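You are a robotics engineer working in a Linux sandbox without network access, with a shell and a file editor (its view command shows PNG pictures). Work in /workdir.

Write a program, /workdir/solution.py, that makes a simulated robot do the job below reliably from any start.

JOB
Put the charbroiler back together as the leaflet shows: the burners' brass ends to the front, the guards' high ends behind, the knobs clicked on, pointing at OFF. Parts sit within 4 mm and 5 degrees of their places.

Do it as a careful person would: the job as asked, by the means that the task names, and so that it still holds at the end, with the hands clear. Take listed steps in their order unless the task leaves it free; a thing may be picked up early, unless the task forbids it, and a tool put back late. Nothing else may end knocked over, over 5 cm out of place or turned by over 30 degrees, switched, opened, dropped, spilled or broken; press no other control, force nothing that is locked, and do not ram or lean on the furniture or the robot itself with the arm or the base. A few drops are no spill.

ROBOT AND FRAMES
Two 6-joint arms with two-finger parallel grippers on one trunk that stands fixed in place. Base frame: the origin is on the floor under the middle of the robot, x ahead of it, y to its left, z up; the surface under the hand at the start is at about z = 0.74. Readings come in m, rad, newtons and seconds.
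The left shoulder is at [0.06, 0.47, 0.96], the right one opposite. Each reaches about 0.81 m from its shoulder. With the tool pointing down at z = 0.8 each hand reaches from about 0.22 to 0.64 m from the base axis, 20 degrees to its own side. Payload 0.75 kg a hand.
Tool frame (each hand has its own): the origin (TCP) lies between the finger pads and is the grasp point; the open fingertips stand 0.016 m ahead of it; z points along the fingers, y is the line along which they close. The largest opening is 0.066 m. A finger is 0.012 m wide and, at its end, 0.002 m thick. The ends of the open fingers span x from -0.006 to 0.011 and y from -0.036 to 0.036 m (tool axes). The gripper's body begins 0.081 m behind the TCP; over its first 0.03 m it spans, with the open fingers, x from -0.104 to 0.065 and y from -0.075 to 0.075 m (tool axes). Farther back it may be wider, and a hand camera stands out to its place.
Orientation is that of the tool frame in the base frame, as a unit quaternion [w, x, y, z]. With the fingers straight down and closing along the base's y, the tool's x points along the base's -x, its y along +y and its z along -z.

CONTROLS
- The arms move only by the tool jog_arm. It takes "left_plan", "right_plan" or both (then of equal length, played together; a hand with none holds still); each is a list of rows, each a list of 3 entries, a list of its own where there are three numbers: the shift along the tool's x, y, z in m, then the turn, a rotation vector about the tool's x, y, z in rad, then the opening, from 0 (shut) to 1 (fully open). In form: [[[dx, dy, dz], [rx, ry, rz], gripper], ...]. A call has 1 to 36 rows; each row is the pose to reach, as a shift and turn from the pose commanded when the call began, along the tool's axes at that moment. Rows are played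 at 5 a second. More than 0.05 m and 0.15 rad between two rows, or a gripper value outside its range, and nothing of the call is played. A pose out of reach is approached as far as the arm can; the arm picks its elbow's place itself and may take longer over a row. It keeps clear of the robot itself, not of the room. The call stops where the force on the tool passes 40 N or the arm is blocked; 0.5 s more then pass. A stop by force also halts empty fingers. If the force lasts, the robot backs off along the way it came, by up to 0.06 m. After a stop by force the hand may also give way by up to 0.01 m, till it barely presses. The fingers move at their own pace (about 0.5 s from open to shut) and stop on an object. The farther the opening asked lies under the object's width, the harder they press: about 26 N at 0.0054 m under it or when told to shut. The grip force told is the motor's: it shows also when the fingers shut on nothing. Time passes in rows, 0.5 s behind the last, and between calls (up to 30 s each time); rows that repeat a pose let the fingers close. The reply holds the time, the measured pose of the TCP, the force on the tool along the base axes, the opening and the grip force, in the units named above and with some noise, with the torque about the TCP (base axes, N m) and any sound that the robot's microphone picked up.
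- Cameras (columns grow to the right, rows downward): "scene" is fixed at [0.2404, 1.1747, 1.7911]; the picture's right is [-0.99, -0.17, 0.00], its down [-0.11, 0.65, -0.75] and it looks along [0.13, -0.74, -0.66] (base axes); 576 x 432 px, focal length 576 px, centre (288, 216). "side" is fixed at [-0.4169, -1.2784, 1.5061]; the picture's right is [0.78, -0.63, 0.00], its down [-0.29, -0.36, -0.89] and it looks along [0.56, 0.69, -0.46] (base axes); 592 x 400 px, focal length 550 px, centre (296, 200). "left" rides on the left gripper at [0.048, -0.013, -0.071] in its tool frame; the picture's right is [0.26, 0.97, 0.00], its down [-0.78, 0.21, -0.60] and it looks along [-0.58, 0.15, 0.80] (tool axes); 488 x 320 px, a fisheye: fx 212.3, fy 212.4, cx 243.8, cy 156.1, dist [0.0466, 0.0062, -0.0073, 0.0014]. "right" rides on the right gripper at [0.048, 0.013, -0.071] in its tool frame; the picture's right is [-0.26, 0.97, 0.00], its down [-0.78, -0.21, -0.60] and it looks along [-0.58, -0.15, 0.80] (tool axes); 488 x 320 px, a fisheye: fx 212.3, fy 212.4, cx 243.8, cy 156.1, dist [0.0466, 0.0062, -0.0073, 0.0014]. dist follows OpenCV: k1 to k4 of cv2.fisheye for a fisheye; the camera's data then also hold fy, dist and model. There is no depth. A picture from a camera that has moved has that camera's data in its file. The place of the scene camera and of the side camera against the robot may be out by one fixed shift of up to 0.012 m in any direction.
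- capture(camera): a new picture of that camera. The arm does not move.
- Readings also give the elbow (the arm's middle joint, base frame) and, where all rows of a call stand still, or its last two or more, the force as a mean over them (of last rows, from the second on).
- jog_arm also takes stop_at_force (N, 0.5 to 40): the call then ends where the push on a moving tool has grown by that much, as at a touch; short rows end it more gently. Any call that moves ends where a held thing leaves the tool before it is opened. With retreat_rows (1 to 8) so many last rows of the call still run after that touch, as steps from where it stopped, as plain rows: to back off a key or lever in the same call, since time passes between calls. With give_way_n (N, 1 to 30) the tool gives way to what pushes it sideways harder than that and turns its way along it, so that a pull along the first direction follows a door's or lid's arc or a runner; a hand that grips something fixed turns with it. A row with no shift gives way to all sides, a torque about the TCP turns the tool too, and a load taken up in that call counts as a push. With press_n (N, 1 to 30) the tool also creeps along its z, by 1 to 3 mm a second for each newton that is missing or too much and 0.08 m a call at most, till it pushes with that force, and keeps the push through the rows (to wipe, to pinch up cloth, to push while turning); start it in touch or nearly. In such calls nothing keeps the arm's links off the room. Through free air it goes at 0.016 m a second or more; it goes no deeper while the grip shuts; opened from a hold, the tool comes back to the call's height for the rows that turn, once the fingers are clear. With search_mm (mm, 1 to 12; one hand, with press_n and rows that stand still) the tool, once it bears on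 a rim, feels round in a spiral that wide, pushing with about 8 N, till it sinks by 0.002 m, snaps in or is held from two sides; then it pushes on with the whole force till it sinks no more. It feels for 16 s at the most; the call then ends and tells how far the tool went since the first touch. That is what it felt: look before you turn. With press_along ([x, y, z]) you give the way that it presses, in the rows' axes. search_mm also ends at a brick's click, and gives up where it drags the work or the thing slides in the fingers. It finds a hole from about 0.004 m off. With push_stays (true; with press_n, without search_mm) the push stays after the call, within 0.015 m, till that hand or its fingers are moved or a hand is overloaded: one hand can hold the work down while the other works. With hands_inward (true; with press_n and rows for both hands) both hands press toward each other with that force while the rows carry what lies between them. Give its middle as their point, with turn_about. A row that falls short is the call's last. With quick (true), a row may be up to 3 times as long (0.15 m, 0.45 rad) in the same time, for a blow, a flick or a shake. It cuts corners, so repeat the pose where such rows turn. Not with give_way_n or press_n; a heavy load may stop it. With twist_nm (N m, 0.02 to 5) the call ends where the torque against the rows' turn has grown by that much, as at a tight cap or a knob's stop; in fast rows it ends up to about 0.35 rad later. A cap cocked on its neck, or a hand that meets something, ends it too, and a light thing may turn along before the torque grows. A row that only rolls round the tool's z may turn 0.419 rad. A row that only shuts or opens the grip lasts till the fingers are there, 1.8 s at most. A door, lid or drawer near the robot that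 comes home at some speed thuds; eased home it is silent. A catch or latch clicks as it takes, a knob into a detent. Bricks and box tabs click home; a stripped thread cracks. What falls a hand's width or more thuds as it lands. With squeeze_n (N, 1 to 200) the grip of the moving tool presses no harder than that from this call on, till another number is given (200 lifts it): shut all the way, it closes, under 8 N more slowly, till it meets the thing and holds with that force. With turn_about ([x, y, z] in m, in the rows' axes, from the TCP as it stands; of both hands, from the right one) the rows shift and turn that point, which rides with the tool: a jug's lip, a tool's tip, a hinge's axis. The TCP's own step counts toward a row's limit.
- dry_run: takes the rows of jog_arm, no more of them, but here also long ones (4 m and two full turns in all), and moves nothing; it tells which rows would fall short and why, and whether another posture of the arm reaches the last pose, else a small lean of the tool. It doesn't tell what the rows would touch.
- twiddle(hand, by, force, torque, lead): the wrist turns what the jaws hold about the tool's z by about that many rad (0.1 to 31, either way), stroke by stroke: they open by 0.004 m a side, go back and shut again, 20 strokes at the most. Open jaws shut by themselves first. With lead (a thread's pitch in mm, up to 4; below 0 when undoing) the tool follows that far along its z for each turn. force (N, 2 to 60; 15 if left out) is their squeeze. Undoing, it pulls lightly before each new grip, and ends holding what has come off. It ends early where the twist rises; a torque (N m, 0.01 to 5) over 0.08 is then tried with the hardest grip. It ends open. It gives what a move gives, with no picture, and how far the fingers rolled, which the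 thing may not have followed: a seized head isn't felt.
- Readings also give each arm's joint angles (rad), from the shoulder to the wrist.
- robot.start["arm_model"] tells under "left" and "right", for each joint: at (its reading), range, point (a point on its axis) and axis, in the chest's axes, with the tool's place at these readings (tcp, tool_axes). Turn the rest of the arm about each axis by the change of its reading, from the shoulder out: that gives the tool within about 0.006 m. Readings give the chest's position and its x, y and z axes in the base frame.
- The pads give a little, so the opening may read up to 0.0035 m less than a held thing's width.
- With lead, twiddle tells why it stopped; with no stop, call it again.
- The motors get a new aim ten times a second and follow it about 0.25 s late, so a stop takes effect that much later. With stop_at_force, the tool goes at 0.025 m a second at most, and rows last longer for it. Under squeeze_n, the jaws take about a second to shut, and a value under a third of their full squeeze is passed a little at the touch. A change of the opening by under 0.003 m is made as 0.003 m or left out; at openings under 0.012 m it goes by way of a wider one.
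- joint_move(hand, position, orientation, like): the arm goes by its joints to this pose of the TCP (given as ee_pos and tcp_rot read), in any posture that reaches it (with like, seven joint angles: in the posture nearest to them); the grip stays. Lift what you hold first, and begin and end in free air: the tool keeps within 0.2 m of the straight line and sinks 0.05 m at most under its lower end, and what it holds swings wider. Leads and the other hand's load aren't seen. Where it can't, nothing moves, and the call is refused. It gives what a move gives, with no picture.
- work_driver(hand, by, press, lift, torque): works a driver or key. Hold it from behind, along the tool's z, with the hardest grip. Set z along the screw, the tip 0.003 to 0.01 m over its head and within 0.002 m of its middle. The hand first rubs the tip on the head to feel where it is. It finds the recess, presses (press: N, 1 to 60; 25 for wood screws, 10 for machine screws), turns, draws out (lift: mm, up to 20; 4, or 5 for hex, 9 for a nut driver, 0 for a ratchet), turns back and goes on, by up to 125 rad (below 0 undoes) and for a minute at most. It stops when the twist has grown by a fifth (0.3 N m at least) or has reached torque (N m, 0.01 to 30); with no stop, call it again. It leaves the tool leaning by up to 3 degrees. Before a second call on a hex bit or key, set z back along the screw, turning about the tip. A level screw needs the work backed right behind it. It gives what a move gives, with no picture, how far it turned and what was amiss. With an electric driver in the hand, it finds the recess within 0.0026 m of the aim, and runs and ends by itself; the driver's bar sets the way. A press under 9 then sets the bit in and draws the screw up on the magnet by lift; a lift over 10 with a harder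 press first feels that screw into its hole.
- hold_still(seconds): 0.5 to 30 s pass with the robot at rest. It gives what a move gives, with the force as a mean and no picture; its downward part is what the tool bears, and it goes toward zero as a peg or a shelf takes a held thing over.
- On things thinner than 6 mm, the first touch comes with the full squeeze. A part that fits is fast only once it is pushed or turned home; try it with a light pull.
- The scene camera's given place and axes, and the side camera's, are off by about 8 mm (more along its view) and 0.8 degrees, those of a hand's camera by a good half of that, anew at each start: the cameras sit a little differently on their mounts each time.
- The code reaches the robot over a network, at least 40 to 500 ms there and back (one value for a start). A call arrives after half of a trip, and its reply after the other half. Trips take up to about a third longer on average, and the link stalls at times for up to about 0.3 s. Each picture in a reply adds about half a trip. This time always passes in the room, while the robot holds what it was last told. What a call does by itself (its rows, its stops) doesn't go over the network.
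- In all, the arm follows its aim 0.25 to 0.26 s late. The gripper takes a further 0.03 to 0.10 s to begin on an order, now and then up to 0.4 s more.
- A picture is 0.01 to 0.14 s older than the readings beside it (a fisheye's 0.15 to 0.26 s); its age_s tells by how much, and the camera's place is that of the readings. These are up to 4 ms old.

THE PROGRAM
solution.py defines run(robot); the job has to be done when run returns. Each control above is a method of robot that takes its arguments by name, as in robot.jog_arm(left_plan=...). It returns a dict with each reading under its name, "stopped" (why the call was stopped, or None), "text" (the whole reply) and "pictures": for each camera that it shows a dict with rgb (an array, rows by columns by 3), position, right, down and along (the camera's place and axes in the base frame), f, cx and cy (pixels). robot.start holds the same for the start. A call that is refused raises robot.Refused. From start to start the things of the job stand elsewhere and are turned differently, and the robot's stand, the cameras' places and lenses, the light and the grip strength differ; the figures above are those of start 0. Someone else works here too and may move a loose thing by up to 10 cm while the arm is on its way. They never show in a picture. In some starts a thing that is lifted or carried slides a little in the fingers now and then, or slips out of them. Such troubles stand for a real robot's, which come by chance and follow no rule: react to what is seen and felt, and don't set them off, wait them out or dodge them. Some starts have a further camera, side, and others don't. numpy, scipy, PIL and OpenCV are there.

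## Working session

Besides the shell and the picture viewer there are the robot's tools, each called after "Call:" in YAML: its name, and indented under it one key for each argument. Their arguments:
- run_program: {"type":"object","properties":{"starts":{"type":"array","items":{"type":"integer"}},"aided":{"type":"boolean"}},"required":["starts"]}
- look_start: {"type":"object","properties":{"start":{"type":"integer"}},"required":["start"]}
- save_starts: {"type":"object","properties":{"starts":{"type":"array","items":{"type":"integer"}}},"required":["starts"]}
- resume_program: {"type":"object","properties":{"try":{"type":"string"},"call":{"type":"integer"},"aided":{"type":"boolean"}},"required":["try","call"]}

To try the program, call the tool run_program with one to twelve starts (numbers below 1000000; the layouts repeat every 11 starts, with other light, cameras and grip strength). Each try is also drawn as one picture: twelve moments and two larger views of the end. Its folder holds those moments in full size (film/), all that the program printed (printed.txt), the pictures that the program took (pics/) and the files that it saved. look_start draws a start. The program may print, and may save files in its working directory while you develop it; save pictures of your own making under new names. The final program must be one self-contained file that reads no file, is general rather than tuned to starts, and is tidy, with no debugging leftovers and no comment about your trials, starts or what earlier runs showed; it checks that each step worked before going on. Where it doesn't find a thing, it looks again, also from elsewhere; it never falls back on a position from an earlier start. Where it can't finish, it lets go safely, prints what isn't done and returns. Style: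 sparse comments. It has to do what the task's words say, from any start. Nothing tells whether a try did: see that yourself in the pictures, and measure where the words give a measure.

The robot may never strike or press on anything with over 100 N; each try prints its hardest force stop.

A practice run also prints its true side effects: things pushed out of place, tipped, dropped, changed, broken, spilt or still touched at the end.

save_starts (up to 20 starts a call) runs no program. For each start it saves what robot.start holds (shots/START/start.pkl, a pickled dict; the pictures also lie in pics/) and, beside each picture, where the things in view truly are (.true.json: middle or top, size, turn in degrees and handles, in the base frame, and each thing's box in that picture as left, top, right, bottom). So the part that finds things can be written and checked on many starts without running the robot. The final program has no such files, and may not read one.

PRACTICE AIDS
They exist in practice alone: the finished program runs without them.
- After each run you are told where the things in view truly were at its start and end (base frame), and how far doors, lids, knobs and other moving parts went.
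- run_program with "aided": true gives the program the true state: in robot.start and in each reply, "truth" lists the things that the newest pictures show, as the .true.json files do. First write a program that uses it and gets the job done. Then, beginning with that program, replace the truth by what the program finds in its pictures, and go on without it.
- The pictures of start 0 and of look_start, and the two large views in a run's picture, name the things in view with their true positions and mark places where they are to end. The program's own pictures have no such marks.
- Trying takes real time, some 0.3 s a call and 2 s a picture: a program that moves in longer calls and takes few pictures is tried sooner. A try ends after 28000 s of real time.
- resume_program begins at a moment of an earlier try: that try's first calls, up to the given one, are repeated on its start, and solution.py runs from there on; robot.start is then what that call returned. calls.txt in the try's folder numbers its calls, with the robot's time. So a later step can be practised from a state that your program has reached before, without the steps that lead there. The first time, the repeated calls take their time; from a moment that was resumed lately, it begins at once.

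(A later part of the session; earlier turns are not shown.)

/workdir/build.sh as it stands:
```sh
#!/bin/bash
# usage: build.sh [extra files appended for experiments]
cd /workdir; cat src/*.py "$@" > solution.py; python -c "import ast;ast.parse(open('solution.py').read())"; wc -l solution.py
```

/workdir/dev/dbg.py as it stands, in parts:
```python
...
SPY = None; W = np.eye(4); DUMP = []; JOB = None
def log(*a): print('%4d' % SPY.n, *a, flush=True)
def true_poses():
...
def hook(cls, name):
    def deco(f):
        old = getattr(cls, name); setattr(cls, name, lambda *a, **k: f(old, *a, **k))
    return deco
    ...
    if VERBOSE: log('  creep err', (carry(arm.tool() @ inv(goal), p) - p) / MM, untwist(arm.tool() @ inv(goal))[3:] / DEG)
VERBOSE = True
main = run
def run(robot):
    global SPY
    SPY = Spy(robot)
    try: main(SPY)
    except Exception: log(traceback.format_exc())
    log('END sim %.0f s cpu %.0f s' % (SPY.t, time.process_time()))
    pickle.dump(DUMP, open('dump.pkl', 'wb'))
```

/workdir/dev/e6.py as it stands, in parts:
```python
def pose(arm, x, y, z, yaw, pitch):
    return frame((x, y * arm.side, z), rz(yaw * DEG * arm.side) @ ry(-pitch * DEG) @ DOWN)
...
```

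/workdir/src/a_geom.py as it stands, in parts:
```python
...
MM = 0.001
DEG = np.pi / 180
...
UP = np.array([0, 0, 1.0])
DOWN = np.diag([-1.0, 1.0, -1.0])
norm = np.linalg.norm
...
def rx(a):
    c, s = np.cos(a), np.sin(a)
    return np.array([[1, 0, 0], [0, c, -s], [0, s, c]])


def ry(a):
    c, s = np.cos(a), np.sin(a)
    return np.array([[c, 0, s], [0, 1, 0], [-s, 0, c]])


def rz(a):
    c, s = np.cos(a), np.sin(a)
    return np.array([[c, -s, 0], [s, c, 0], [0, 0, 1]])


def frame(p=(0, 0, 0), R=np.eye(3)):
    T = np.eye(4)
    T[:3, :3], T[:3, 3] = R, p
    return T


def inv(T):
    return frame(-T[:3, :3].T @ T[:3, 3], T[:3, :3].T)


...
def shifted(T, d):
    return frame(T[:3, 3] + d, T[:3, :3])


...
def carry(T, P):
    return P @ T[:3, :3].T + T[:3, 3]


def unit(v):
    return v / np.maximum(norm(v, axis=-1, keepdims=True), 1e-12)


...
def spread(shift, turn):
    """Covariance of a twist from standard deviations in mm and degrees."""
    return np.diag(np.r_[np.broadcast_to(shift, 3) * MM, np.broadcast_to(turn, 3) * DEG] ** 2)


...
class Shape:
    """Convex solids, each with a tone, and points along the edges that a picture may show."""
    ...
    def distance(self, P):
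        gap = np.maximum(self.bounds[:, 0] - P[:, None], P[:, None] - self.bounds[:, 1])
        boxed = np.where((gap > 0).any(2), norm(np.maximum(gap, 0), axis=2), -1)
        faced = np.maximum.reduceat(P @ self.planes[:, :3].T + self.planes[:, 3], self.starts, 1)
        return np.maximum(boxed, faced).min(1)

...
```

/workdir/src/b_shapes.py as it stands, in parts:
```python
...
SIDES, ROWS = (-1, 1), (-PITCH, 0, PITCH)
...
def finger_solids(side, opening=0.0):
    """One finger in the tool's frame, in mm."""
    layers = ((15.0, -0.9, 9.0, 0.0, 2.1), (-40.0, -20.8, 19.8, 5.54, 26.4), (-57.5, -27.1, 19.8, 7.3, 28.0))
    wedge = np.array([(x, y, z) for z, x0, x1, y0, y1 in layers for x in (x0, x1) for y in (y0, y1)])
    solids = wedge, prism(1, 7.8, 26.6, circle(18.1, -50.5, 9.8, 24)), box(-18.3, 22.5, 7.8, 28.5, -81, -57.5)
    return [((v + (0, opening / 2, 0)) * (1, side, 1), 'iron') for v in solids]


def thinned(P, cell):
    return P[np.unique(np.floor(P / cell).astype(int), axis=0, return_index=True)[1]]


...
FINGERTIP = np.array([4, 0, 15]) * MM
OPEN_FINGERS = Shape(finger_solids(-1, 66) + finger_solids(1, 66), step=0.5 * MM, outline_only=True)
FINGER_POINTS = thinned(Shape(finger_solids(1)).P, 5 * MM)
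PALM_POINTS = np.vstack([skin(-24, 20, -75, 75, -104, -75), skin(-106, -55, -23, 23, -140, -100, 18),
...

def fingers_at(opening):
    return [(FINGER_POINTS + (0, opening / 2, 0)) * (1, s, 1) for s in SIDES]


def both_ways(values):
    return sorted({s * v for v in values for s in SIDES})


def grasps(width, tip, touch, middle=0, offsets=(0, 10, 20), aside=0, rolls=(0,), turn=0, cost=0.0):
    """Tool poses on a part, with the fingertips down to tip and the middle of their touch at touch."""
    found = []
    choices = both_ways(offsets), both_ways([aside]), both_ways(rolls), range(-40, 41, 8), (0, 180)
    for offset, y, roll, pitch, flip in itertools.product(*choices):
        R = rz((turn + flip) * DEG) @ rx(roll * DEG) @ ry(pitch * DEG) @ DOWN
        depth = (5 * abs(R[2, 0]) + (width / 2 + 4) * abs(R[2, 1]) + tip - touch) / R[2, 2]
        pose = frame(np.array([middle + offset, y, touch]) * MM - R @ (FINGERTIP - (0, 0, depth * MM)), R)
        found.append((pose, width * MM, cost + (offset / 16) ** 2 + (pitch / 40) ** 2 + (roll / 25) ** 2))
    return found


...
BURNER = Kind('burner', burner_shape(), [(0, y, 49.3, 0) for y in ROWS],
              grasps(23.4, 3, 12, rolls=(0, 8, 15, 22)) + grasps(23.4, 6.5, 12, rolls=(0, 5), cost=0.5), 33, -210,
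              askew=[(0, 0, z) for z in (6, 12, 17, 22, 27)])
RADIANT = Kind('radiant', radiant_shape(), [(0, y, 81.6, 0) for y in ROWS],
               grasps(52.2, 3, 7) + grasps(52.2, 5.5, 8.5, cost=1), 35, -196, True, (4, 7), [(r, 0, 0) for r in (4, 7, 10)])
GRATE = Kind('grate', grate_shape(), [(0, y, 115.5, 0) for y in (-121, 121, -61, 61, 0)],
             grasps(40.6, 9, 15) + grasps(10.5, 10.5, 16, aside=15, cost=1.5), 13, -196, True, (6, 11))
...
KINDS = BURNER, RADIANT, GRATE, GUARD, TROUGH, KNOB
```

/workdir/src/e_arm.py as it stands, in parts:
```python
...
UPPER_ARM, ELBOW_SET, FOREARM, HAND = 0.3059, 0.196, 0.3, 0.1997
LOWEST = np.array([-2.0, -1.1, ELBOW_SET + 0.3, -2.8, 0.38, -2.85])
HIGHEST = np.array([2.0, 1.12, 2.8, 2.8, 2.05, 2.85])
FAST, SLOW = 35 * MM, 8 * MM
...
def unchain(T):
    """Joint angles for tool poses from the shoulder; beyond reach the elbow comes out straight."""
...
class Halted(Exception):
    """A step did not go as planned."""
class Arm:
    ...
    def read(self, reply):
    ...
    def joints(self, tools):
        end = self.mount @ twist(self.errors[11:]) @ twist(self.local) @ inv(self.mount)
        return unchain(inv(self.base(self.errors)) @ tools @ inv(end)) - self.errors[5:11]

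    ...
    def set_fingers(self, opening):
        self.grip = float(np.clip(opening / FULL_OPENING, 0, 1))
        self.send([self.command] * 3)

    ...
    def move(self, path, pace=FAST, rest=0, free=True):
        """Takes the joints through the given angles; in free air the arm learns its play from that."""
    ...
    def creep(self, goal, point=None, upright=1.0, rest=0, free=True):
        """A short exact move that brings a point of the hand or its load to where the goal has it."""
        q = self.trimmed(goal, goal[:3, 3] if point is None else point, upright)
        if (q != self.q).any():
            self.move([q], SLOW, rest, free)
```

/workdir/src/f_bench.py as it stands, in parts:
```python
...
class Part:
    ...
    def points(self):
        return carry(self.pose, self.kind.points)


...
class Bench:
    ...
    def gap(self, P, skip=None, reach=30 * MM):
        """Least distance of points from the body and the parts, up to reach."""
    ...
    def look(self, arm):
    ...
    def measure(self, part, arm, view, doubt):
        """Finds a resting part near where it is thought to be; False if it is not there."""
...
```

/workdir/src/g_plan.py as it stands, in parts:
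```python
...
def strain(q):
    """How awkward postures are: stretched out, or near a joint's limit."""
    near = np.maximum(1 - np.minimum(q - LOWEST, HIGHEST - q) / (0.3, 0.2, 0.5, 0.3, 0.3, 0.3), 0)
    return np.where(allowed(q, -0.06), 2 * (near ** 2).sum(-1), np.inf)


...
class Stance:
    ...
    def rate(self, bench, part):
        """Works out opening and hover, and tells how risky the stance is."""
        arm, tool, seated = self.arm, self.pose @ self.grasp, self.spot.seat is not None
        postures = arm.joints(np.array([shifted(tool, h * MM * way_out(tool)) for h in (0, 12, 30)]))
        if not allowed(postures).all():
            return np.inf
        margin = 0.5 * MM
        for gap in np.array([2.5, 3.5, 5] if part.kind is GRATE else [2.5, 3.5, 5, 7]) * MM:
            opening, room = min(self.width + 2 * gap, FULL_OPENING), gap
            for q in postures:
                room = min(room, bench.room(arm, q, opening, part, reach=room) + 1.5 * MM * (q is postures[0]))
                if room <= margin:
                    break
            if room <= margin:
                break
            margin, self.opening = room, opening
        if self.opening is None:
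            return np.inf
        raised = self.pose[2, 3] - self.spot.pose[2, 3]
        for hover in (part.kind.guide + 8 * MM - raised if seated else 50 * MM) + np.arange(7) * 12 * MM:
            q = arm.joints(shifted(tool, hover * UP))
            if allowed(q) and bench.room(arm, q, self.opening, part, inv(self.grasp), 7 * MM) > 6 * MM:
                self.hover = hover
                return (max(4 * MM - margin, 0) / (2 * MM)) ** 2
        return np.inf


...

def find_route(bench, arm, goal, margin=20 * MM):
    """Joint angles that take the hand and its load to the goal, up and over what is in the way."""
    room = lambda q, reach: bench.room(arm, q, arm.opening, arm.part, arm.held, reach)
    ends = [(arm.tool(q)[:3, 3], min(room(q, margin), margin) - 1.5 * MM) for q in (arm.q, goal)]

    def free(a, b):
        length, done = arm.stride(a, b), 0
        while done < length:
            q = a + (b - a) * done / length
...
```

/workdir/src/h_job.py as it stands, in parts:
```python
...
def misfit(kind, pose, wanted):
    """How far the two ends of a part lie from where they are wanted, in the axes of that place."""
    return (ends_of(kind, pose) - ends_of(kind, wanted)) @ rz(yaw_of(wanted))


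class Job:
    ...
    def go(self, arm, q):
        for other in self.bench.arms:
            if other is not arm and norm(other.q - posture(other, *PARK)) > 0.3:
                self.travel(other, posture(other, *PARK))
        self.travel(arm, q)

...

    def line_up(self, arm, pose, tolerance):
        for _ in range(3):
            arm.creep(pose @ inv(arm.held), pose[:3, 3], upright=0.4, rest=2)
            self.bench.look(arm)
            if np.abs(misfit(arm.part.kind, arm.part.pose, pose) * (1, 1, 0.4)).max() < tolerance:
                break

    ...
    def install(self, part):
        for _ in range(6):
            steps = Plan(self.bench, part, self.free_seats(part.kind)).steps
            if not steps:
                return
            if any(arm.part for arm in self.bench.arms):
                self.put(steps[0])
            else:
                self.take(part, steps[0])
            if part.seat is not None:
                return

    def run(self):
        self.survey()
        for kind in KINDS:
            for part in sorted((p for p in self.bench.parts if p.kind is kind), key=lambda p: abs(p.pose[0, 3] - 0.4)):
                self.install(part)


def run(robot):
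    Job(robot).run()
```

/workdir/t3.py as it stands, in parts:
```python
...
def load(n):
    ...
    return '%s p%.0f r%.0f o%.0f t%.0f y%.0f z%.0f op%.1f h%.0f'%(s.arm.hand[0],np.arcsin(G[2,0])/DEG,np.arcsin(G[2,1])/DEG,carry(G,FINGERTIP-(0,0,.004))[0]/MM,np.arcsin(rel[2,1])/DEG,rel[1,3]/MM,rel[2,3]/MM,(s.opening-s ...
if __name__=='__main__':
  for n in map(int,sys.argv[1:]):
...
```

View /workdir/runs/013_start5/film.png

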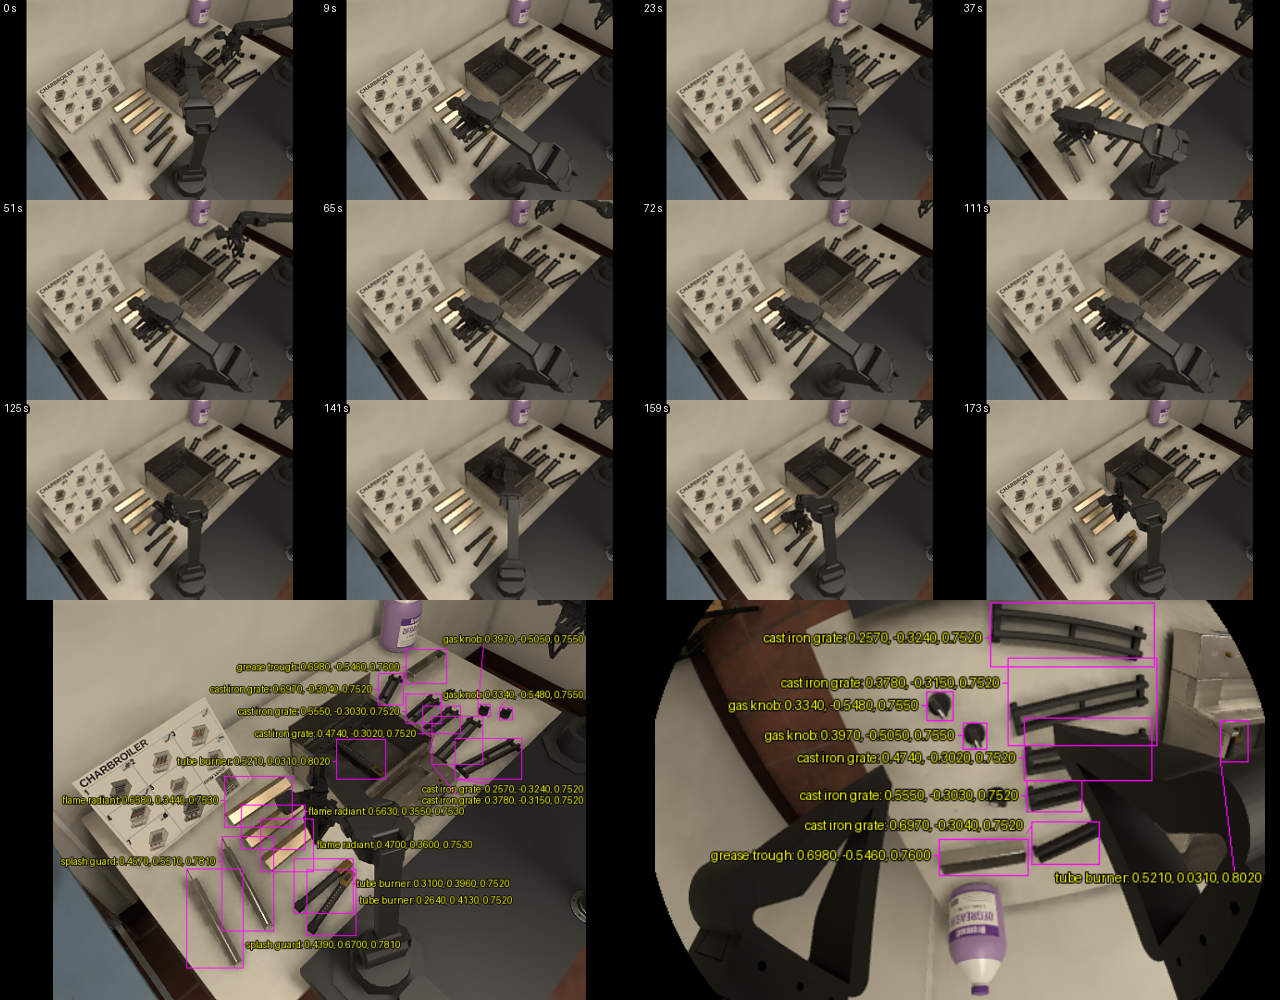

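```bash
cd /workdir && python3 - <<'E'
s=open('src/b_shapes.py').read()
s=s.replace("depth = (5 * abs(R[2, 0]) + (width / 2 + 4) * abs(R[2, 1]) + tip - touch) / R[2, 2]\n",
"depth = (5 * abs(R[2, 0]) + (width / 2 + 2) * abs(R[2, 1]) + tip - touch) / R[2, 2]\n")
s=s.replace("grasps(23.4, 3, 12, rolls=(0, 8, 15, 22)) + grasps(23.4, 6.5, 12, rolls=(0, 5), cost=0.5)","grasps(23.4, 2.5, 12, rolls=(0, 7)) + grasps(23.4, 1, 12, rolls=(14, 20), cost=0.3)")
s=s.replace("FINGER_POINTS = thinned(Shape(finger_solids(1)).P, 5 * MM)","FINGER_EDGES = Shape(finger_solids(1)).P\nFINGER_POINTS = thinned(FINGER_EDGES, 5 * MM)")
s=s.replace("def fingers_at(opening):\n    return [(FINGER_POINTS +","def fingers_at(opening, points=FINGER_POINTS):\n    return [(points +")
open('src/b_shapes.py','w').write(s)
s=open('src/g_plan.py').read()
s=s.replace("+ 1.5 * MM * (q is postures[0]))","+ (2.5 * MM if k == 0 else 0))").replace("            for q in postures:\n","            for k, q in enumerate(postures):\n")
s=s.replace('''def find_route(''','''class Rake:
    """A way to draw a part that lies too far off or too near with both fingertips set behind an edge of it."""
    OPENING = 56 * MM

    def __init__(self, bench, part):
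        self.bench, self.part = bench, part
        self.arm = min(bench.arms, key=lambda arm: norm(arm.shoulder - part.pose[:3, 3]))
        self.tools = []
        for _, side, way in sorted(self.ways(), key=lambda w: w[0]):
            places = [shifted(part.pose, way * share) for share in np.linspace(0, 1, int(norm(way) / 0.03) + 2)]
            options = [self.follow(places, self.hooks(side, turn)) for turn in (90, 270)]
            cost, tools = min(options, key=lambda option: option[0])
            if cost < np.inf:
                self.tools, self.way = tools, way
                break

    def awkward(self, place):
        return max(norm((place - self.arm.shoulder)[:2]) - 0.54, 0) + max(0.31 - place[0], 0)

    def ways(self):
        part, start = self.part, self.part.pose[:3, 3]
        P = part.points() + 2 * MM * UP
        room = min(self.bench.gap(P, part, 8 * MM), 8 * MM) - MM
        for side, slant in itertools.product(SIDES, both_ways((0, 20, 40, 60))):
            step, way = part.pose[:3, :3] @ rz(slant * DEG) @ (0, side * 0.01, 0), np.zeros(3)
            while (self.awkward(start + way + step) < self.awkward(start + way)
                   and self.bench.gap(P + way + step, part, 8 * MM) > room):
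                way = way + step
            if self.awkward(start + way) < self.awkward(start) - 0.015:
                yield self.awkward(start + way) + 0.02 * (slant / 30) ** 2, side, way

    def hooks(self, side, turn):
        kind, fingers = self.part.kind, np.vstack(fingers_at(self.OPENING, FINGER_EDGES[FINGER_EDGES[:, 2] > -0.02]))
        poses = []
        for lean in range(-45, 46, 5):
            R = rx(lean * DEG) @ rz(turn * DEG) @ DOWN
            y = -14 * side if kind is RADIANT else np.clip(lean / 6, -5, 5)
            for z in range(11, 32):
                T = frame(np.array([0, y, z]) * MM - R @ FINGERTIP, R)
                if kind.shape.distance(carry(T, fingers)).min() > -1.5 * MM:
                    break
            poses.append((T, (lean / 40) ** 2))
        return poses

    def follow(self, places, hooks):
        total, tools = 0, []
        for place in places:
            poses = place @ np.array([T for T, _ in hooks])
            postures = self.arm.joints(poses)
            costs = strain(postures) + [cost for _, cost in hooks]
            clear = (k for k in np.argsort(costs) if costs[k] < np.inf
                     and self.bench.room(self.arm, postures[k], self.OPENING, self.part, reach=5 * MM) > 3 * MM)
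            k = next(clear, None)
            if k is None:
                return np.inf, []
            total, tools = total + costs[k], tools + [poses[k]]
        return total, tools


def find_route(''')
open('src/g_plan.py','w').write(s)
s=open('src/h_job.py').read()
s=s.replace('''    def line_up(''','''    def rake(self, part, rake):
        bench, arm, planned = self.bench, rake.arm, part.pose
        arm.set_fingers(rake.OPENING)
        self.go(arm, arm.joints(shifted(rake.tools[0], 45 * MM * UP)))
        if not bench.measure(part, arm, bench.look(arm), spread((10, 10, 1), (0.5, 0.5, 4))):
            raise Halted(f'a {part.kind.name} is not where it was seen')
        if np.abs(misfit(part.kind, part.pose, planned)).max() > 8 * MM:
            return
        tools = part.pose @ inv(planned) @ np.array(rake.tools)
        arm.creep(shifted(tools[0], 14 * MM * UP))
        arm.creep(tools[0], free=False)
        arm.move(arm.joints(tools[1:]), SLOW, free=False)
        part.pose = shifted(part.pose, rake.way)
        arm.creep(shifted(tools[-1], 50 * MM * UP - unit(rake.way) * 3 * MM), rest=2)
        bench.measure(part, arm, bench.look(arm), spread((15, 10, 1), (0.5, 0.5, 5)))

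    def line_up(''')
s=s.replace('''            if not steps:
                return
''','''            if not steps:
                rake = Rake(self.bench, part) if part.kind in (GRATE, RADIANT) else None
                if not rake or not rake.tools:
                    return
                self.rake(part, rake)
                continue
''')
s=s.replace('''                self.install(part)
''','''                try:
                    self.install(part)
                except Halted as trouble:
                    print(trouble)
                    for arm in self.bench.arms:
                        arm.part = arm.held = None
''')
open('src/h_job.py','w').write(s)
s=open('dev/dbg.py').read()
s=s.replace("VERBOSE = True\n","""MOVES = []
@hook(Arm, 'move')
def _(old, arm, path, pace=FAST, rest=0, free=True):
    q0, c0, side = arm.q, unchain(arm.command), arm.play.side
    old(arm, path, pace, rest, free)
    MOVES.append(dict(n=SPY.n, t=SPY.t, hand=arm.hand, q0=q0, c0=c0, side0=side, side=arm.play.side, path=np.array(path), c=unchain(arm.command), q=arm.q, pace=pace, rest=rest, free=free, load=arm.part and arm.part.kind.name, held=arm.held, force=SPY.last[arm.hand + '_wrist_force']))
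@hook(Rake, '__init__')
def _(old, r, b, part):
    old(r, b, part); log('RAKE', part.kind.name, r.way / MM if r.tools else None, [round(np.arccos(-T[2, 2]) / DEG) for T in r.tools])
VERBOSE = True
""").replace("pickle.dump(DUMP, open('dump.pkl', 'wb'))","pickle.dump(DUMP, open('dump.pkl', 'wb')); pickle.dump(MOVES, open('moves.pkl', 'wb'))")
s=s.replace("    try: main(SPY)\n    except Exception: log(traceback.format_exc())\n","    global OUT\n    OUT = open('log.txt', 'w')\n    try: main(SPY)\n    except Exception: print(traceback.format_exc()[-600:]); log(traceback.format_exc())\n")
s=s.replace("def log(*a): print('%4d' % SPY.n, *a, flush=True)","def log(*a): print('%4d' % SPY.n, *a, flush=True, file=OUT)")
open('dev/dbg.py','w').write(s)
E
cat > t6.py <<'E'
exec(open('t3.py').read().split("if __name__")[0])
for n in range(2,13):
    B=load(n)
    for kind in (RADIANT,GRATE):
        ps=sorted([p for p in B.parts if p.kind is kind],key=lambda p:-p.pose[0,3])
        for part in ps[:1]+(ps[-1:] if ps[-1].pose[0,3]<.25 else []):
            keep=B.parts; B.parts=[p for p in keep if p is part or KINDS.index(p.kind)>KINDS.index(kind)]
            t=time.time(); r=Rake(B,part); B.parts=keep
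            print(n,kind.name,part.pose[:2,3],'%.1fs'%(time.time()-t),r.way[:2] if r.tools else None,[round(np.arccos(-T[2,2])/DEG) for T in r.tools])
E
python3 t6.py; ./build.sh dev/dbg.py
```

```text
2 radiant [0.669 0.298] 0.1s [-0.1    0.002] [30, 25, 20, 15, 5]
2 grate [ 0.732 -0.439] 0.2s None []
3 radiant [0.697 0.316] 0.1s [-0.128 -0.023] [35, 30, 20, 15, 10, 10]
3 grate [ 0.748 -0.236] 0.2s None []
3 grate [ 0.24  -0.356] 0.0s [0.079 0.012] [15, 10, 10, 5]
4 radiant [0.681 0.289] 0.1s [-0.12  -0.006] [35, 25, 20, 10, 5]
4 grate [ 0.774 -0.463] 0.2s None []
5 radiant [0.66  0.338] 0.1s [-0.08   0.003] [20, 15, 5, 0]
5 grate [ 0.695 -0.309] 0.0s [-0.12  -0.002] [30, 25, 20, 15, 10, 5]
6 radiant [0.65  0.382] 0.1s [-0.067 -0.044] [20, 10, 5, 5]
6 grate [ 0.701 -0.322] 0.1s None []
6 grate [ 0.236 -0.348] 0.1s [ 0.08  -0.001] [20, 15, 15, 10]
7 radiant [0.707 0.221] 0.2s None []
7 grate [ 0.776 -0.457] 0.2s None []
8 radiant [0.705 0.336] 0.1s [-0.129 -0.015] [30, 25, 20, 10, 5, 0]
8 grate [ 0.78 -0.32] 0.2s None []
9 radiant [0.683 0.328] 0.1s [-0.11   0.005] [25, 20, 10, 5, 0]
9 grate [ 0.762 -0.388] 0.2s None []
10 radiant [0.664 0.269] 0.1s [-0.11  -0.002] [30, 20, 15, 5, 0]
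10 grate [ 0.745 -0.388] 0.2s None []
10 grate [ 0.23  -0.351] 0.0s [0.089 0.015] [20, 15, 10, 10, 5]
11 radiant [0.669 0.216] 0.1s [-0.157 -0.029] [35, 25, 20, 10, 5, 0, 0]
11 grate [ 0.743 -0.365] 0.0s None []
12 radiant [0.672 0.284] 0.1s [-0.11  0.  ] [30, 25, 15, 10, 5]
12 grate [ 0.697 -0.439] 0.1s [-0.106 -0.028] [30, 25, 15, 10, 0]
1637 solution.py
```

```bash
cd /workdir && cat > t7.py <<'E'
exec(open('t3.py').read().split("if __name__")[0])
for n,kind in ((2,GRATE),(4,GRATE),(7,GRATE),(7,RADIANT),(8,GRATE),(3,GRATE),(11,GRATE)):
    B=load(n)
    part=max([p for p in B.parts if p.kind is kind],key=lambda p:p.pose[0,3])
    B.parts=[p for p in B.parts if p is part or KINDS.index(p.kind)>KINDS.index(kind)]
    r=Rake(B,part); W=sorted(r.ways(),key=lambda w:w[0]); print(n,kind.name,[(round(c,2),w[:2]) for c,s,w in W[:3]], r.arm.errors[:3])
    if W:
      for turn in (90,270):
        H=r.hooks(W[0][1],turn); Q=r.arm.joints(part.pose@np.array([T for T,_ in H]))
        print([(round(np.arccos(-T[2,2])/DEG), round(carry(T,FINGERTIP)[2]/MM),q[[2,4]].round(2).tolist(),round(B.room(r.arm,q,.056,part)/MM)) for (T,_),q in zip(H,Q) if q[2]>.3])
E
python3 t7.py
```

```text
2 grate [(np.float64(0.0), array([-0.128, -0.057])), (0.01, array([-0.14, -0.01])), (0.04, array([-0.144,  0.042]))] [-0.035 -0.004  0.   ]
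[(45, 19, [0.85, 0.53], 16), (40, 18, [0.72, 0.66], 15), (35, 16, [0.52, 0.83], 13)]
[(45, 17, [0.8, 0.55], 14), (40, 15, [0.66, 0.69], 12), (35, 12, [0.4, 0.89], 10)]
4 grate [(0.0, array([-0.188,  0.094])), (np.float64(0.1), array([-0.096,  0.102])), (np.float64(0.11), array([-0.07 ,  0.008]))] [-0.003  0.005 -0.001]
[(45, 19, [0.66, 0.68], 16), (40, 18, [0.47, 0.83], 15)]
[(45, 17, [0.61, 0.7], 14), (40, 15, [0.33, 0.89], 12)]
7 grate [(0.0, array([-0.178,  0.028])), (np.float64(0.06), array([-0.128, -0.025])), (np.float64(0.11), array([-0.103, -0.062]))] [ 0.007  0.003 -0.002]
[(45, 19, [0.94, 0.35], 16), (40, 18, [0.82, 0.51], 15), (35, 16, [0.64, 0.69], 13)]
[(45, 17, [0.9, 0.38], 14), (40, 15, [0.76, 0.54], 12), (35, 12, [0.55, 0.74], 10)]
7 radiant [(0.0, array([-0.17 ,  0.002])), (np.float64(0.05), array([-0.151, -0.053])), (np.float64(0.09), array([-0.065,  0.025]))] [ 0.005 -0.    -0.004]
[(45, 24, [0.98, 0.47], 21), (40, 23, [0.87, 0.58], 20), (35, 23, [0.73, 0.73], 20), (30, 22, [0.5, 0.92], 20)]
[(45, 23, [0.93, 0.5], 20), (40, 23, [0.81, 0.62], 20), (35, 23, [0.64, 0.78], 21)]
8 grate [(0.01, array([-0.216,  0.043])), (np.float64(0.07), array([-0.128, -0.02 ])), (np.float64(0.16), array([-0.044, -0.024]))] [ 0.016 -0.012 -0.002]
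[(45, 19, [0.83, 0.35], 16), (40, 18, [0.67, 0.53], 15), (35, 16, [0.41, 0.77], 13)]
[(45, 17, [0.78, 0.38], 14), (40, 15, [0.6, 0.57], 12)]
3 grate [(np.float64(0.14), array([-0.056, -0.022])), (np.float64(0.14), array([-0.094, -0.176])), (np.float64(0.14), array([-0.05 , -0.002]))] [-0.007  0.003 -0.001]
[(45, 19, [0.62, 0.58], -7), (40, 18, [0.35, 0.8], -2)]
[(45, 17, [0.54, 0.62], 0)]
11 grate [] [-0.    -0.011 -0.003]
```

```bash
cd /workdir && python3 - <<'E'
s=open('src/g_plan.py').read()
a=s.index("        for _, side, way in sorted(self.ways()"); b=s.index("    def hooks(self")
s=s[:a]+'''        for _, side, self.way in sorted(self.ways(), key=lambda w: w[0])[:8]:
            places = [shifted(part.pose, step) for step in self.way[:-1:3] + self.way[-1:]]
            options = [self.follow(places, self.hooks(side, turn)) for turn in (90, 270)]
            self.tools = min(options, key=lambda option: option[0])[1]
            if self.tools:
                break

    def awkward(self, shift):
        place = self.part.pose[:3, 3] + shift
        return max(norm((place - self.arm.shoulder)[:2]) - 0.55, 0) + max(0.31 - place[0], 0)

    def ways(self):
        """Free ways in steps of 1 cm: lengthwise if need be, to get past a corner, and then across."""
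        part, R = self.part, self.part.pose[:3, :3]
        P = part.points() + 2 * MM * UP
        room = min(self.bench.gap(P, part, 8 * MM), 8 * MM) - MM
        free = lambda shift: self.bench.gap(P + shift, part, 8 * MM) > room
        for length in both_ways((0, 3, 6, 9, 12, 15)):
            first = [R[:, 0] * 0.01 * k * np.sign(length) for k in range(abs(length) + 1)]
            for side, slant in itertools.product(SIDES, both_ways((0, 15, 30))) if all(map(free, first)) else ():
                step, way = R @ rz(slant * DEG) @ (0, side * 0.01, 0), list(first)
                while self.awkward(way[-1] + step) < self.awkward(way[-1]) and free(way[-1] + step):
                    way.append(way[-1] + step)
                if self.awkward(way[-1]) < self.awkward(0) - 0.015:
                    yield self.awkward(way[-1]) + abs(slant) / 3000 + abs(length) / 300, side, way

'''+s[b:]
open('src/g_plan.py','w').write(s)
E
sed -i 's/r.way\[:2\]/(r.way[1][:2],r.way[-1][:2])/' t6.py; sed -i 's/r.way \/ MM if/r.way[-1] \/ MM if/' dev/dbg.py
sed -i 's/shifted(part.pose, rake.way)/shifted(part.pose, rake.way[-1])/; s/ - unit(rake.way) \* 3 \* MM//' src/h_job.py
python3 t6.py | grep -v radiant; cat > t7.py <<'E'
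exec(open('t3.py').read().split("if __name__")[0])
for n,kind in ((2,GRATE),(7,RADIANT)):
    B=load(n)
    part=max([p for p in B.parts if p.kind is kind],key=lambda p:p.pose[0,3])
    B.parts=[p for p in B.parts if p is part or KINDS.index(p.kind)>KINDS.index(kind)]
    r=Rake(B,part); W=sorted(r.ways(),key=lambda w:w[0]); H=r.hooks(W[0][1],90)
    for w in W[0][2][::3]:
        Q=r.arm.joints(shifted(part.pose,w)@np.array([T for T,_ in H])); c=strain(Q)
        print([(round(np.arccos(-T[2,2])/DEG), round(B.room(r.arm,q,.056,part,reach=.005)/MM,1)) for (T,_),q,k in zip(H,Q,c) if k<9], Q[-2])
E
python3 t7.py
```

```text
2 grate [ 0.732 -0.439] 0.3s None []
3 grate [ 0.748 -0.236] 0.3s None []
3 grate [ 0.24  -0.356] 0.1s (array([0.01 , 0.002]), array([0.079, 0.012])) [15, 10, 10, 5]
4 grate [ 0.774 -0.463] 0.3s None []
5 grate [ 0.695 -0.309] 0.1s (array([-0.01 , -0.001]), array([-0.109, -0.011])) [30, 25, 15, 10, 5]
6 grate [ 0.701 -0.322] 0.3s None []
6 grate [ 0.236 -0.348] 0.1s (array([ 0.01, -0.  ]), array([ 0.08 , -0.001])) [20, 15, 15, 10]
7 grate [ 0.776 -0.457] 0.3s None []
8 grate [ 0.78 -0.32] 0.2s None []
9 grate [ 0.762 -0.388] 0.3s None []
10 grate [ 0.745 -0.388] 0.4s None []
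10 grate [ 0.23  -0.351] 0.1s (array([0.01 , 0.002]), array([0.089, 0.015])) [20, 10, 10, 5]
11 grate [ 0.743 -0.365] 0.2s None []
12 grate [ 0.697 -0.439] 0.1s (array([-0.01 , -0.003]), array([-0.097, -0.025])) [30, 25, 15, 5, 5]
[] [ 0.124  1.423  0.192 -0.26   2.194  2.69 ]
[(45, 5.0), (40, 5.0)] [ 0.113  1.425  0.192 -0.268  2.19   2.676]
[(40, 5.0), (35, 5.0), (30, 5.0)] [ 0.1    1.426  0.192 -0.277  2.185  2.663]
[(35, 5.0), (30, 5.0), (25, 5.0), (20, 5.0), (15, 5.0)] [ 0.087  1.428  0.192 -0.286  2.18   2.648]
[(35, 5.0), (30, 5.0), (25, 5.0), (20, 5.0), (15, 5.0), (10, 5.0)] [ 0.073  1.43   0.192 -0.296  2.174  2.632]
[] [-0.311  1.42   0.196 -0.215  2.194  2.73 ]
[(40, 5.0), (35, 5.0)] [-0.322  1.421  0.196 -0.223  2.19   2.718]
[(35, 5.0), (30, 5.0), (25, 5.0), (20, 5.0)] [-0.333  1.423  0.196 -0.231  2.186  2.704]
[(35, 5.0), (30, 5.0), (25, 5.0), (20, 5.0), (15, 5.0)] [-0.346  1.424  0.196 -0.24   2.181  2.69 ]
[(30, 5.0), (25, 5.0), (20, 5.0), (15, 5.0), (10, 5.0), (5, 5.0)] [-0.359  1.426  0.196 -0.249  2.176  2.675]
[(30, 5.0), (25, 5.0), (20, 5.0), (15, 5.0), (10, 5.0), (5, 5.0), (0, 5.0), (5, 5.0)] [-0.374  1.428  0.196 -0.259  2.17   2.658]
```

```bash
cd /workdir && python3 - <<'E'
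import pickle
s=pickle.load(open('shots/0/start.pkl','rb'))
m=s['arm_model']['right']
for j in (m['joints'] if isinstance(m,dict) else m): print(j['range'] if isinstance(j,dict) else j)
E
```

```text
Traceback (most recent call last):
  File "<stdin>", line 4, in <module>
KeyError: 'joints'
```

```bash
cd /workdir && python3 - <<'E'
import pickle
s=pickle.load(open('shots/0/start.pkl','rb'))
m=s['arm_model']['right']; print(str(m)[:900])
E
```

```text
{'at': [0.6901, 0.05376, 0.0, 1.44112, -0.00017, 1.65789, 0.68766], 'range': [[-3.05433, 3.05433], [-1.81514, 1.22173], [0.0, 0.0], [0.03491, 3.10669], [-3.05433, 3.05433], [-1.8326, 2.19911], [-3.05433, 3.05433]], 'point': [[0.06, -0.47, -0.048], [0.06, -0.47, 0.0], [0.06, -0.47, 0.0], [0.1183, -0.4219, 0.2964], [0.2721, -0.2949, 0.3115], [0.349, -0.2315, 0.3191], [0.3481, -0.2322, 0.2144]], 'axis': [[0.0, 0.0, 1.0], [-0.6366, 0.7712, 0.0], [0.0, 0.0, 0.0], [-0.6366, 0.7712, 0.0], [0.769, 0.6347, 0.0758], [-0.6366, 0.7712, -0.0001], [-0.0086, -0.0073, -0.9999]], 'slides': [False, False, False, False, False, False, False], 'tcp': [0.3473, -0.2329, 0.1194], 'tool_axes': [[-1.0, -0.0015, 0.0078], [-0.0016, 1.0, -0.0073], [-0.0078, -0.0073, -0.9999]]}
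```

```bash
cd /workdir && sed -i 's/HIGHEST = np.array(\[2.0, 1.12,/HIGHEST = np.array([2.0, 1.24,/' src/e_arm.py && python3 t6.py && ./build.sh dev/dbg.py
```

```text
2 radiant [0.669 0.298] 0.2s (array([-0.01,  0.  ]), array([-0.09 ,  0.001])) [30, 20, 15, 5]
2 grate [ 0.732 -0.439] 0.2s (array([-0.009, -0.004]), array([-0.128, -0.057])) [45, 35, 25, 20, 10, 5]
3 radiant [0.697 0.316] 0.2s (array([-0.01 , -0.002]), array([-0.118, -0.021])) [30, 25, 15, 10, 10]
3 grate [ 0.748 -0.236] 0.3s None []
3 grate [ 0.24  -0.356] 0.1s (array([0.01 , 0.002]), array([0.079, 0.012])) [15, 10, 10, 5]
4 radiant [0.681 0.289] 0.1s (array([-0.01 , -0.001]), array([-0.11 , -0.006])) [30, 25, 15, 10, 5]
4 grate [ 0.774 -0.463] 0.4s None []
5 radiant [0.66  0.338] 0.1s (array([-0.01,  0.  ]), array([-0.07 ,  0.003])) [15, 10, 5, 0]
5 grate [ 0.695 -0.309] 0.1s (array([-0.01 , -0.001]), array([-0.109, -0.011])) [30, 20, 15, 5, 0]
6 radiant [0.65  0.382] 0.2s (array([-0.01 , -0.002]), array([-0.039, -0.009])) [15, 10, 5]
6 grate [ 0.701 -0.322] 0.3s None []
6 grate [ 0.236 -0.348] 0.0s (array([ 0.01, -0.  ]), array([ 0.08 , -0.001])) [20, 15, 15, 10]
7 radiant [0.707 0.221] 0.1s (array([-0.01,  0.  ]), array([-0.16 ,  0.002])) [40, 30, 25, 15, 10, 10, 10]
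7 grate [ 0.776 -0.457] 0.2s (array([-0.01 ,  0.002]), array([-0.168,  0.026])) [40, 35, 25, 20, 10, 5, 0]
8 radiant [0.705 0.336] 0.2s (array([-0.01 , -0.001]), array([-0.119, -0.013])) [30, 20, 15, 5, 0]
8 grate [ 0.78 -0.32] 0.4s None []
9 radiant [0.683 0.328] 0.2s (array([-0.01,  0.  ]), array([-0.1  ,  0.004])) [20, 15, 10, 0, 0]
9 grate [ 0.762 -0.388] 0.4s None []
10 radiant [0.664 0.269] 0.1s (array([-0.01, -0.  ]), array([-0.1  , -0.002])) [25, 15, 10, 0, 0]
10 grate [ 0.745 -0.388] 0.4s None []
10 grate [ 0.23  -0.351] 0.2s (array([0.01 , 0.002]), array([0.089, 0.015])) [20, 10, 10, 5]
11 radiant [0.669 0.216] 0.3s (array([-0.01 , -0.002]), array([-0.138, -0.026])) [30, 20, 10, 5, 0, 0]
11 grate [ 0.743 -0.365] 0.7s None []
12 radiant [0.672 0.284] 0.2s (array([-0.01,  0.  ]), array([-0.1,  0. ])) [30, 20, 15, 5, 5]
12 grate [ 0.697 -0.439] 0.1s (array([-0.01 , -0.003]), array([-0.097, -0.025])) [25, 20, 10, 5, 0]
1640 solution.py
```

```bash
cd /workdir && cat > t7.py <<'E'
exec(open('t3.py').read().split("if __name__")[0])
for n,kind in ((4,GRATE),(8,GRATE),(3,GRATE),(11,GRATE)):
    B=load(n)
    part=max([p for p in B.parts if p.kind is kind],key=lambda p:p.pose[0,3])
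    B.parts=[p for p in B.parts if p is part or KINDS.index(p.kind)>KINDS.index(kind)]
    r=Rake(B,part); W=sorted(r.ways(),key=lambda w:w[0]); H=r.hooks(W[0][1],90); print(n,r.arm.errors[:3],r.arm.errors[3:11]/DEG,[(w[2][1][:2],w[2][-1][:2]) for w in W[:2]])
    for w in W[0][2][::3][:4]:
        Q=r.arm.joints(shifted(part.pose,w)@np.array([T for T,_ in H])); c=strain(Q)
        print([(round(np.arccos(-T[2,2])/DEG), q[[1,2,4]].round(2).tolist(), round(B.room(r.arm,q,.056,part,reach=.005)/MM)) for (T,_),q,k in zip(H,Q,c) if q[2]>.25][:4])
E
python3 t7.py
```

```text
4 [-0.003  0.005 -0.001] [ 0.219 -0.073 -0.968  0.197 -0.463  4.124 -0.13   0.355] [(array([-0.009,  0.004]), array([-0.179,  0.09 ])), (array([0.004, 0.009]), array([-0.173,  0.065]))]
[(45, [1.23, 0.66, 0.68], 5), (40, [1.31, 0.47, 0.83], 5)]
[(45, [1.1, 0.94, 0.59], 5), (40, [1.13, 0.84, 0.68], 5), (35, [1.18, 0.7, 0.8], 5), (30, [1.27, 0.48, 0.97], 5)]
[(45, [1.01, 1.13, 0.55], 5), (40, [1.02, 1.06, 0.61], 5), (35, [1.05, 0.96, 0.7], 5), (30, [1.09, 0.84, 0.81], 5)]
[(45, [0.93, 1.3, 0.53], 5), (40, [0.94, 1.23, 0.56], 5), (35, [0.96, 1.16, 0.63], 5), (30, [0.98, 1.06, 0.72], 5)]
8 [ 0.016 -0.012 -0.002] [ 0.028 -0.06   0.384 -0.131  0.207  0.114  2.082 -0.46 ] [(array([-0.01 ,  0.001]), array([-0.199,  0.021])), (array([-0.002,  0.01 ]), array([-0.192,  0.   ]))]
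[(45, [1.15, 0.83, 0.35], 5), (40, [1.2, 0.67, 0.53], 5), (35, [1.32, 0.41, 0.77], 5)]
[(45, [1.03, 1.08, 0.22], 5), (40, [1.06, 0.97, 0.38], 5), (35, [1.11, 0.84, 0.55], 5), (30, [1.18, 0.66, 0.74], 5)]
[(45, [0.94, 1.27, 0.14], 5), (40, [0.96, 1.19, 0.27], 5), (35, [0.99, 1.09, 0.43], 5), (30, [1.03, 0.96, 0.59], 5)]
[(45, [0.87, 1.44, 0.09], 5), (40, [0.87, 1.36, 0.19], 5), (35, [0.9, 1.28, 0.33], 5), (30, [0.93, 1.18, 0.48], 5)]
3 [-0.007  0.003 -0.001] [-0.117 -0.383  0.005 -0.029  0.293 -0.162 -0.676  0.845] [(array([ 0.  , -0.01]), array([-0.157, -0.095])), (array([ 0.  , -0.01]), array([-0.151, -0.155]))]
[(45, [1.25, 0.62, 0.58], -7), (40, [1.37, 0.35, 0.8], -2)]
[(45, [1.19, 0.75, 0.5], 1), (40, [1.25, 0.58, 0.67], 0)]
[(45, [1.15, 0.84, 0.43], 5), (40, [1.19, 0.7, 0.59], 5), (35, [1.29, 0.48, 0.8], 5)]
[(45, [1.11, 0.91, 0.38], 5), (40, [1.15, 0.79, 0.54], 5), (35, [1.22, 0.6, 0.73], 5)]
11 [-0.    -0.011 -0.003] [-0.018  0.055 -0.863 -0.271 -0.371  0.589 -2.309  3.152] [(array([ 0.003, -0.009]), array([-0.139, -0.115])), (array([ 0.003, -0.009]), array([-0.143, -0.171]))]
[(30, [1.23, 0.57, 0.89], 0), (35, [1.14, 0.78, 0.68], -1), (40, [1.08, 0.93, 0.52], -1), (45, [1.05, 1.04, 0.37], -1)]
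[(30, [1.31, 0.4, 0.98], 5), (35, [1.18, 0.69, 0.74], 5), (40, [1.12, 0.86, 0.57], 5), (45, [1.08, 0.98, 0.43], 5)]
[(35, [1.25, 0.56, 0.82], 5), (40, [1.16, 0.76, 0.63], 5), (45, [1.12, 0.89, 0.49], 5)]
[(25, [1.23, 0.53, 1.02], 5), (30, [1.14, 0.76, 0.81], 5), (35, [1.07, 0.91, 0.65], 5), (40, [1.03, 1.03, 0.51], 5)]
```

```bash
cd /workdir && python3 - <<'E'
s=open('src/g_plan.py').read()
a=s.index("class Rake:"); b=s.index("def find_route(")
s=s[:a]+'''class Rake:
    """A way to draw a part that lies too far off or too near, with the fingertips set behind an edge of it.
    Open fingers keep it straight; shut ones reach farther. It goes lengthwise first if a corner is in the way."""
    OPEN = [(56 * MM, 0, offset) for offset in (0, -15, 15)]
    SHUT = [(0, yaw, offset) for offset in (0, -40, 40, -80, 80) for yaw in (0, -20, 20)]

    def __init__(self, bench, part):
        self.bench, self.part, self.known = bench, part, {}
        self.arm = min(bench.arms, key=lambda arm: norm(arm.shoulder - part.pose[:3, 3]))
        self.points = part.points() + 2 * MM * UP
        self.spare = min(bench.gap(self.points, part, 8 * MM), 8 * MM) - MM
        for length in sorted(both_ways((0, 3, 6, 9, 12, 15)), key=abs):
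            way = [part.pose[:3, 0] * 0.01 * k * np.sign(length) for k in range(abs(length) + 1)]
            self.lengthwise = length != 0
            if all(map(self.free, way)) and self.across(way[-1]):
                if not length or self.choose(way, self.side, self.OPEN + self.SHUT):
                    return
        self.tools = []

    def free(self, shift):
        return self.bench.gap(self.points + shift, self.part, 8 * MM) > self.spare

    def awkward(self, shift):
        place = self.part.pose[:3, 3] + shift
        return max(norm((place - self.arm.shoulder)[:2]) - 0.55, 0) + max(0.31 - place[0], 0)

    def across(self, start):
        ways = []
        for side, slant in itertools.product(SIDES, both_ways((0, 15, 30))):
            step, way = self.part.pose[:3, :3] @ rz(slant * DEG) @ (0, side * 0.01, 0), [start]
            while self.awkward(way[-1] + step) < self.awkward(way[-1]) and self.free(way[-1] + step):
                way.append(way[-1] + step)
            if self.awkward(way[-1]) < min(0.06, self.awkward(0) - 0.01):
                ways.append((self.awkward(way[-1]) + abs(slant) / 3000, side, way))
        ways.sort(key=lambda w: w[0])
        return (any(self.choose(way, side, self.OPEN) for _, side, way in ways)
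                or any(self.choose(way[:6], side, self.SHUT) for _, side, way in ways))

    def choose(self, way, side, styles):
        places = [shifted(self.part.pose, step) for step in way[:-1:3] + way[-1:]]
        for opening, yaw, offset in styles:
            hooks = [frame((offset * MM, 0, 0)) @ self.hooks(side, opening, yaw + turn) for turn in (90, 270)]
            self.tools = min((self.follow(places, poses, opening) for poses in hooks), key=lambda f: f[0])[1]
            if self.tools:
                self.shift, self.side, self.opening = way[-1], side, opening
                return True
        return False

    def hooks(self, side, opening, yaw):
        """Tool poses on the part, one for each lean."""
        if (side, opening, yaw) not in self.known:
            kind, poses = self.part.kind, []
            fingers = np.vstack(fingers_at(opening, FINGER_EDGES[FINGER_EDGES[:, 2] > -0.02]))
            for lean in range(-48, 49, 4):
                R = rz(yaw * DEG) @ ry(lean * DEG) @ DOWN
                y = -14 * side if kind is RADIANT else np.clip(10 * R[1, 2], -5, 5)
                depths = (frame(np.array([0, y, z]) * MM - R @ FINGERTIP, R) for z in range(11, 60))
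                poses.append(next(T for T in depths if kind.shape.distance(carry(T, fingers)).min() > -MM))
            self.known[side, opening, yaw] = np.array(poses)
        return self.known[side, opening, yaw]

    def follow(self, places, hooks, opening):
        total, tools = 0, []
        for place in places:
            postures = self.arm.joints(place @ hooks)
            costs = strain(postures) + 3 * (1 + hooks[:, 2, 2])
            clear = (k for k in np.argsort(costs) if costs[k] < np.inf
                     and self.bench.room(self.arm, postures[k], opening, self.part, reach=5 * MM) > 4 * MM)
            k = next(clear, None)
            if k is None:
                return np.inf, []
            total, tools = total + costs[k], tools + [place @ hooks[k]]
        return total, tools


'''+s[b:]
s=s.replace("/ (0.3, 0.2, 0.5, 0.3, 0.3, 0.3), 0)","/ (0.3, 0.2, 0.5, 0.3, 0.45, 0.3), 0)")
open('src/g_plan.py','w').write(s)
s=open('src/e_arm.py').read()
s=s.replace("-2.8, 0.38, -2.85]","-2.8, 0.26, -2.85]").replace("[2.0, 1.24,","[2.0, 1.265,")
open('src/e_arm.py','w').write(s)
s=open('src/h_job.py').read()
s=s.replace("rake.OPENING","rake.opening").replace("rake.way[-1]","rake.shift")
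s=s.replace('''        arm.creep(tools[0], free=False)
''','''        tools[:, 2, 3] -= (12 if rake.lengthwise else 2) * MM
        arm.creep(tools[0], free=False)
''').replace("shifted(tools[-1], 50 * MM * UP)","shifted(tools[-1], 55 * MM * UP)").replace("spread((15, 10, 1), (0.5, 0.5, 5))","spread((18, 12, 1), (0.5, 0.5, 10))")
open('src/h_job.py','w').write(s)
E
sed -i 's/(r.way\[1\]\[:2\],r.way\[-1\]\[:2\])/(r.shift[:2],r.opening,r.lengthwise)/' t6.py; sed -i 's/r.way\[-1\] \/ MM if/(r.shift \/ MM, r.opening, r.lengthwise) if/' dev/dbg.py; python3 t6.py | grep -v radiant; ./build.sh dev/dbg.py
```

```text
2 grate [ 0.732 -0.439] 0.1s (array([-0.128, -0.057]), 0.056, False) [44, 36, 28, 20, 12, 8]
3 grate [ 0.748 -0.236] 0.2s (array([ 0.002, -0.06 ]), 0, True) [48, 44, 40]
3 grate [ 0.24  -0.356] 0.0s (array([0.079, 0.012]), 0.056, False) [16, 12, 8, 8]
4 grate [ 0.774 -0.463] 0.1s (array([-0.179,  0.09 ]), 0.056, False) [48, 40, 32, 20, 12, 4, 0, 0]
5 grate [ 0.695 -0.309] 0.0s (array([-0.109, -0.011]), 0.056, False) [28, 20, 12, 4, 0]
6 grate [ 0.701 -0.322] 0.2s (array([-0.023, -0.045]), 0, False) [24, 16, 8]
6 grate [ 0.236 -0.348] 0.1s (array([ 0.08 , -0.001]), 0.056, False) [20, 16, 12, 12]
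7 grate [ 0.776 -0.457] 0.1s (array([-0.168,  0.026]), 0.056, False) [40, 32, 28, 20, 12, 4, 0]
8 grate [ 0.78 -0.32] 0.1s (array([-0.199,  0.021]), 0.056, False) [44, 36, 28, 24, 16, 8, 0, 0]
9 grate [ 0.762 -0.388] 0.3s (array([-0.06 , -0.002]), 0, True) [32, 16, 0]
10 grate [ 0.745 -0.388] 0.2s (array([-0.04 , -0.031]), 0, False) [44, 36, 28]
10 grate [ 0.23  -0.351] 0.1s (array([0.089, 0.015]), 0.056, False) [20, 12, 8, 8]
11 grate [ 0.743 -0.365] 0.1s (array([ 0.021, -0.056]), 0.056, True) [40, 40, 44]
12 grate [ 0.697 -0.439] 0.1s (array([-0.097, -0.025]), 0.056, False) [28, 20, 12, 4, 0]
1654 solution.py
```

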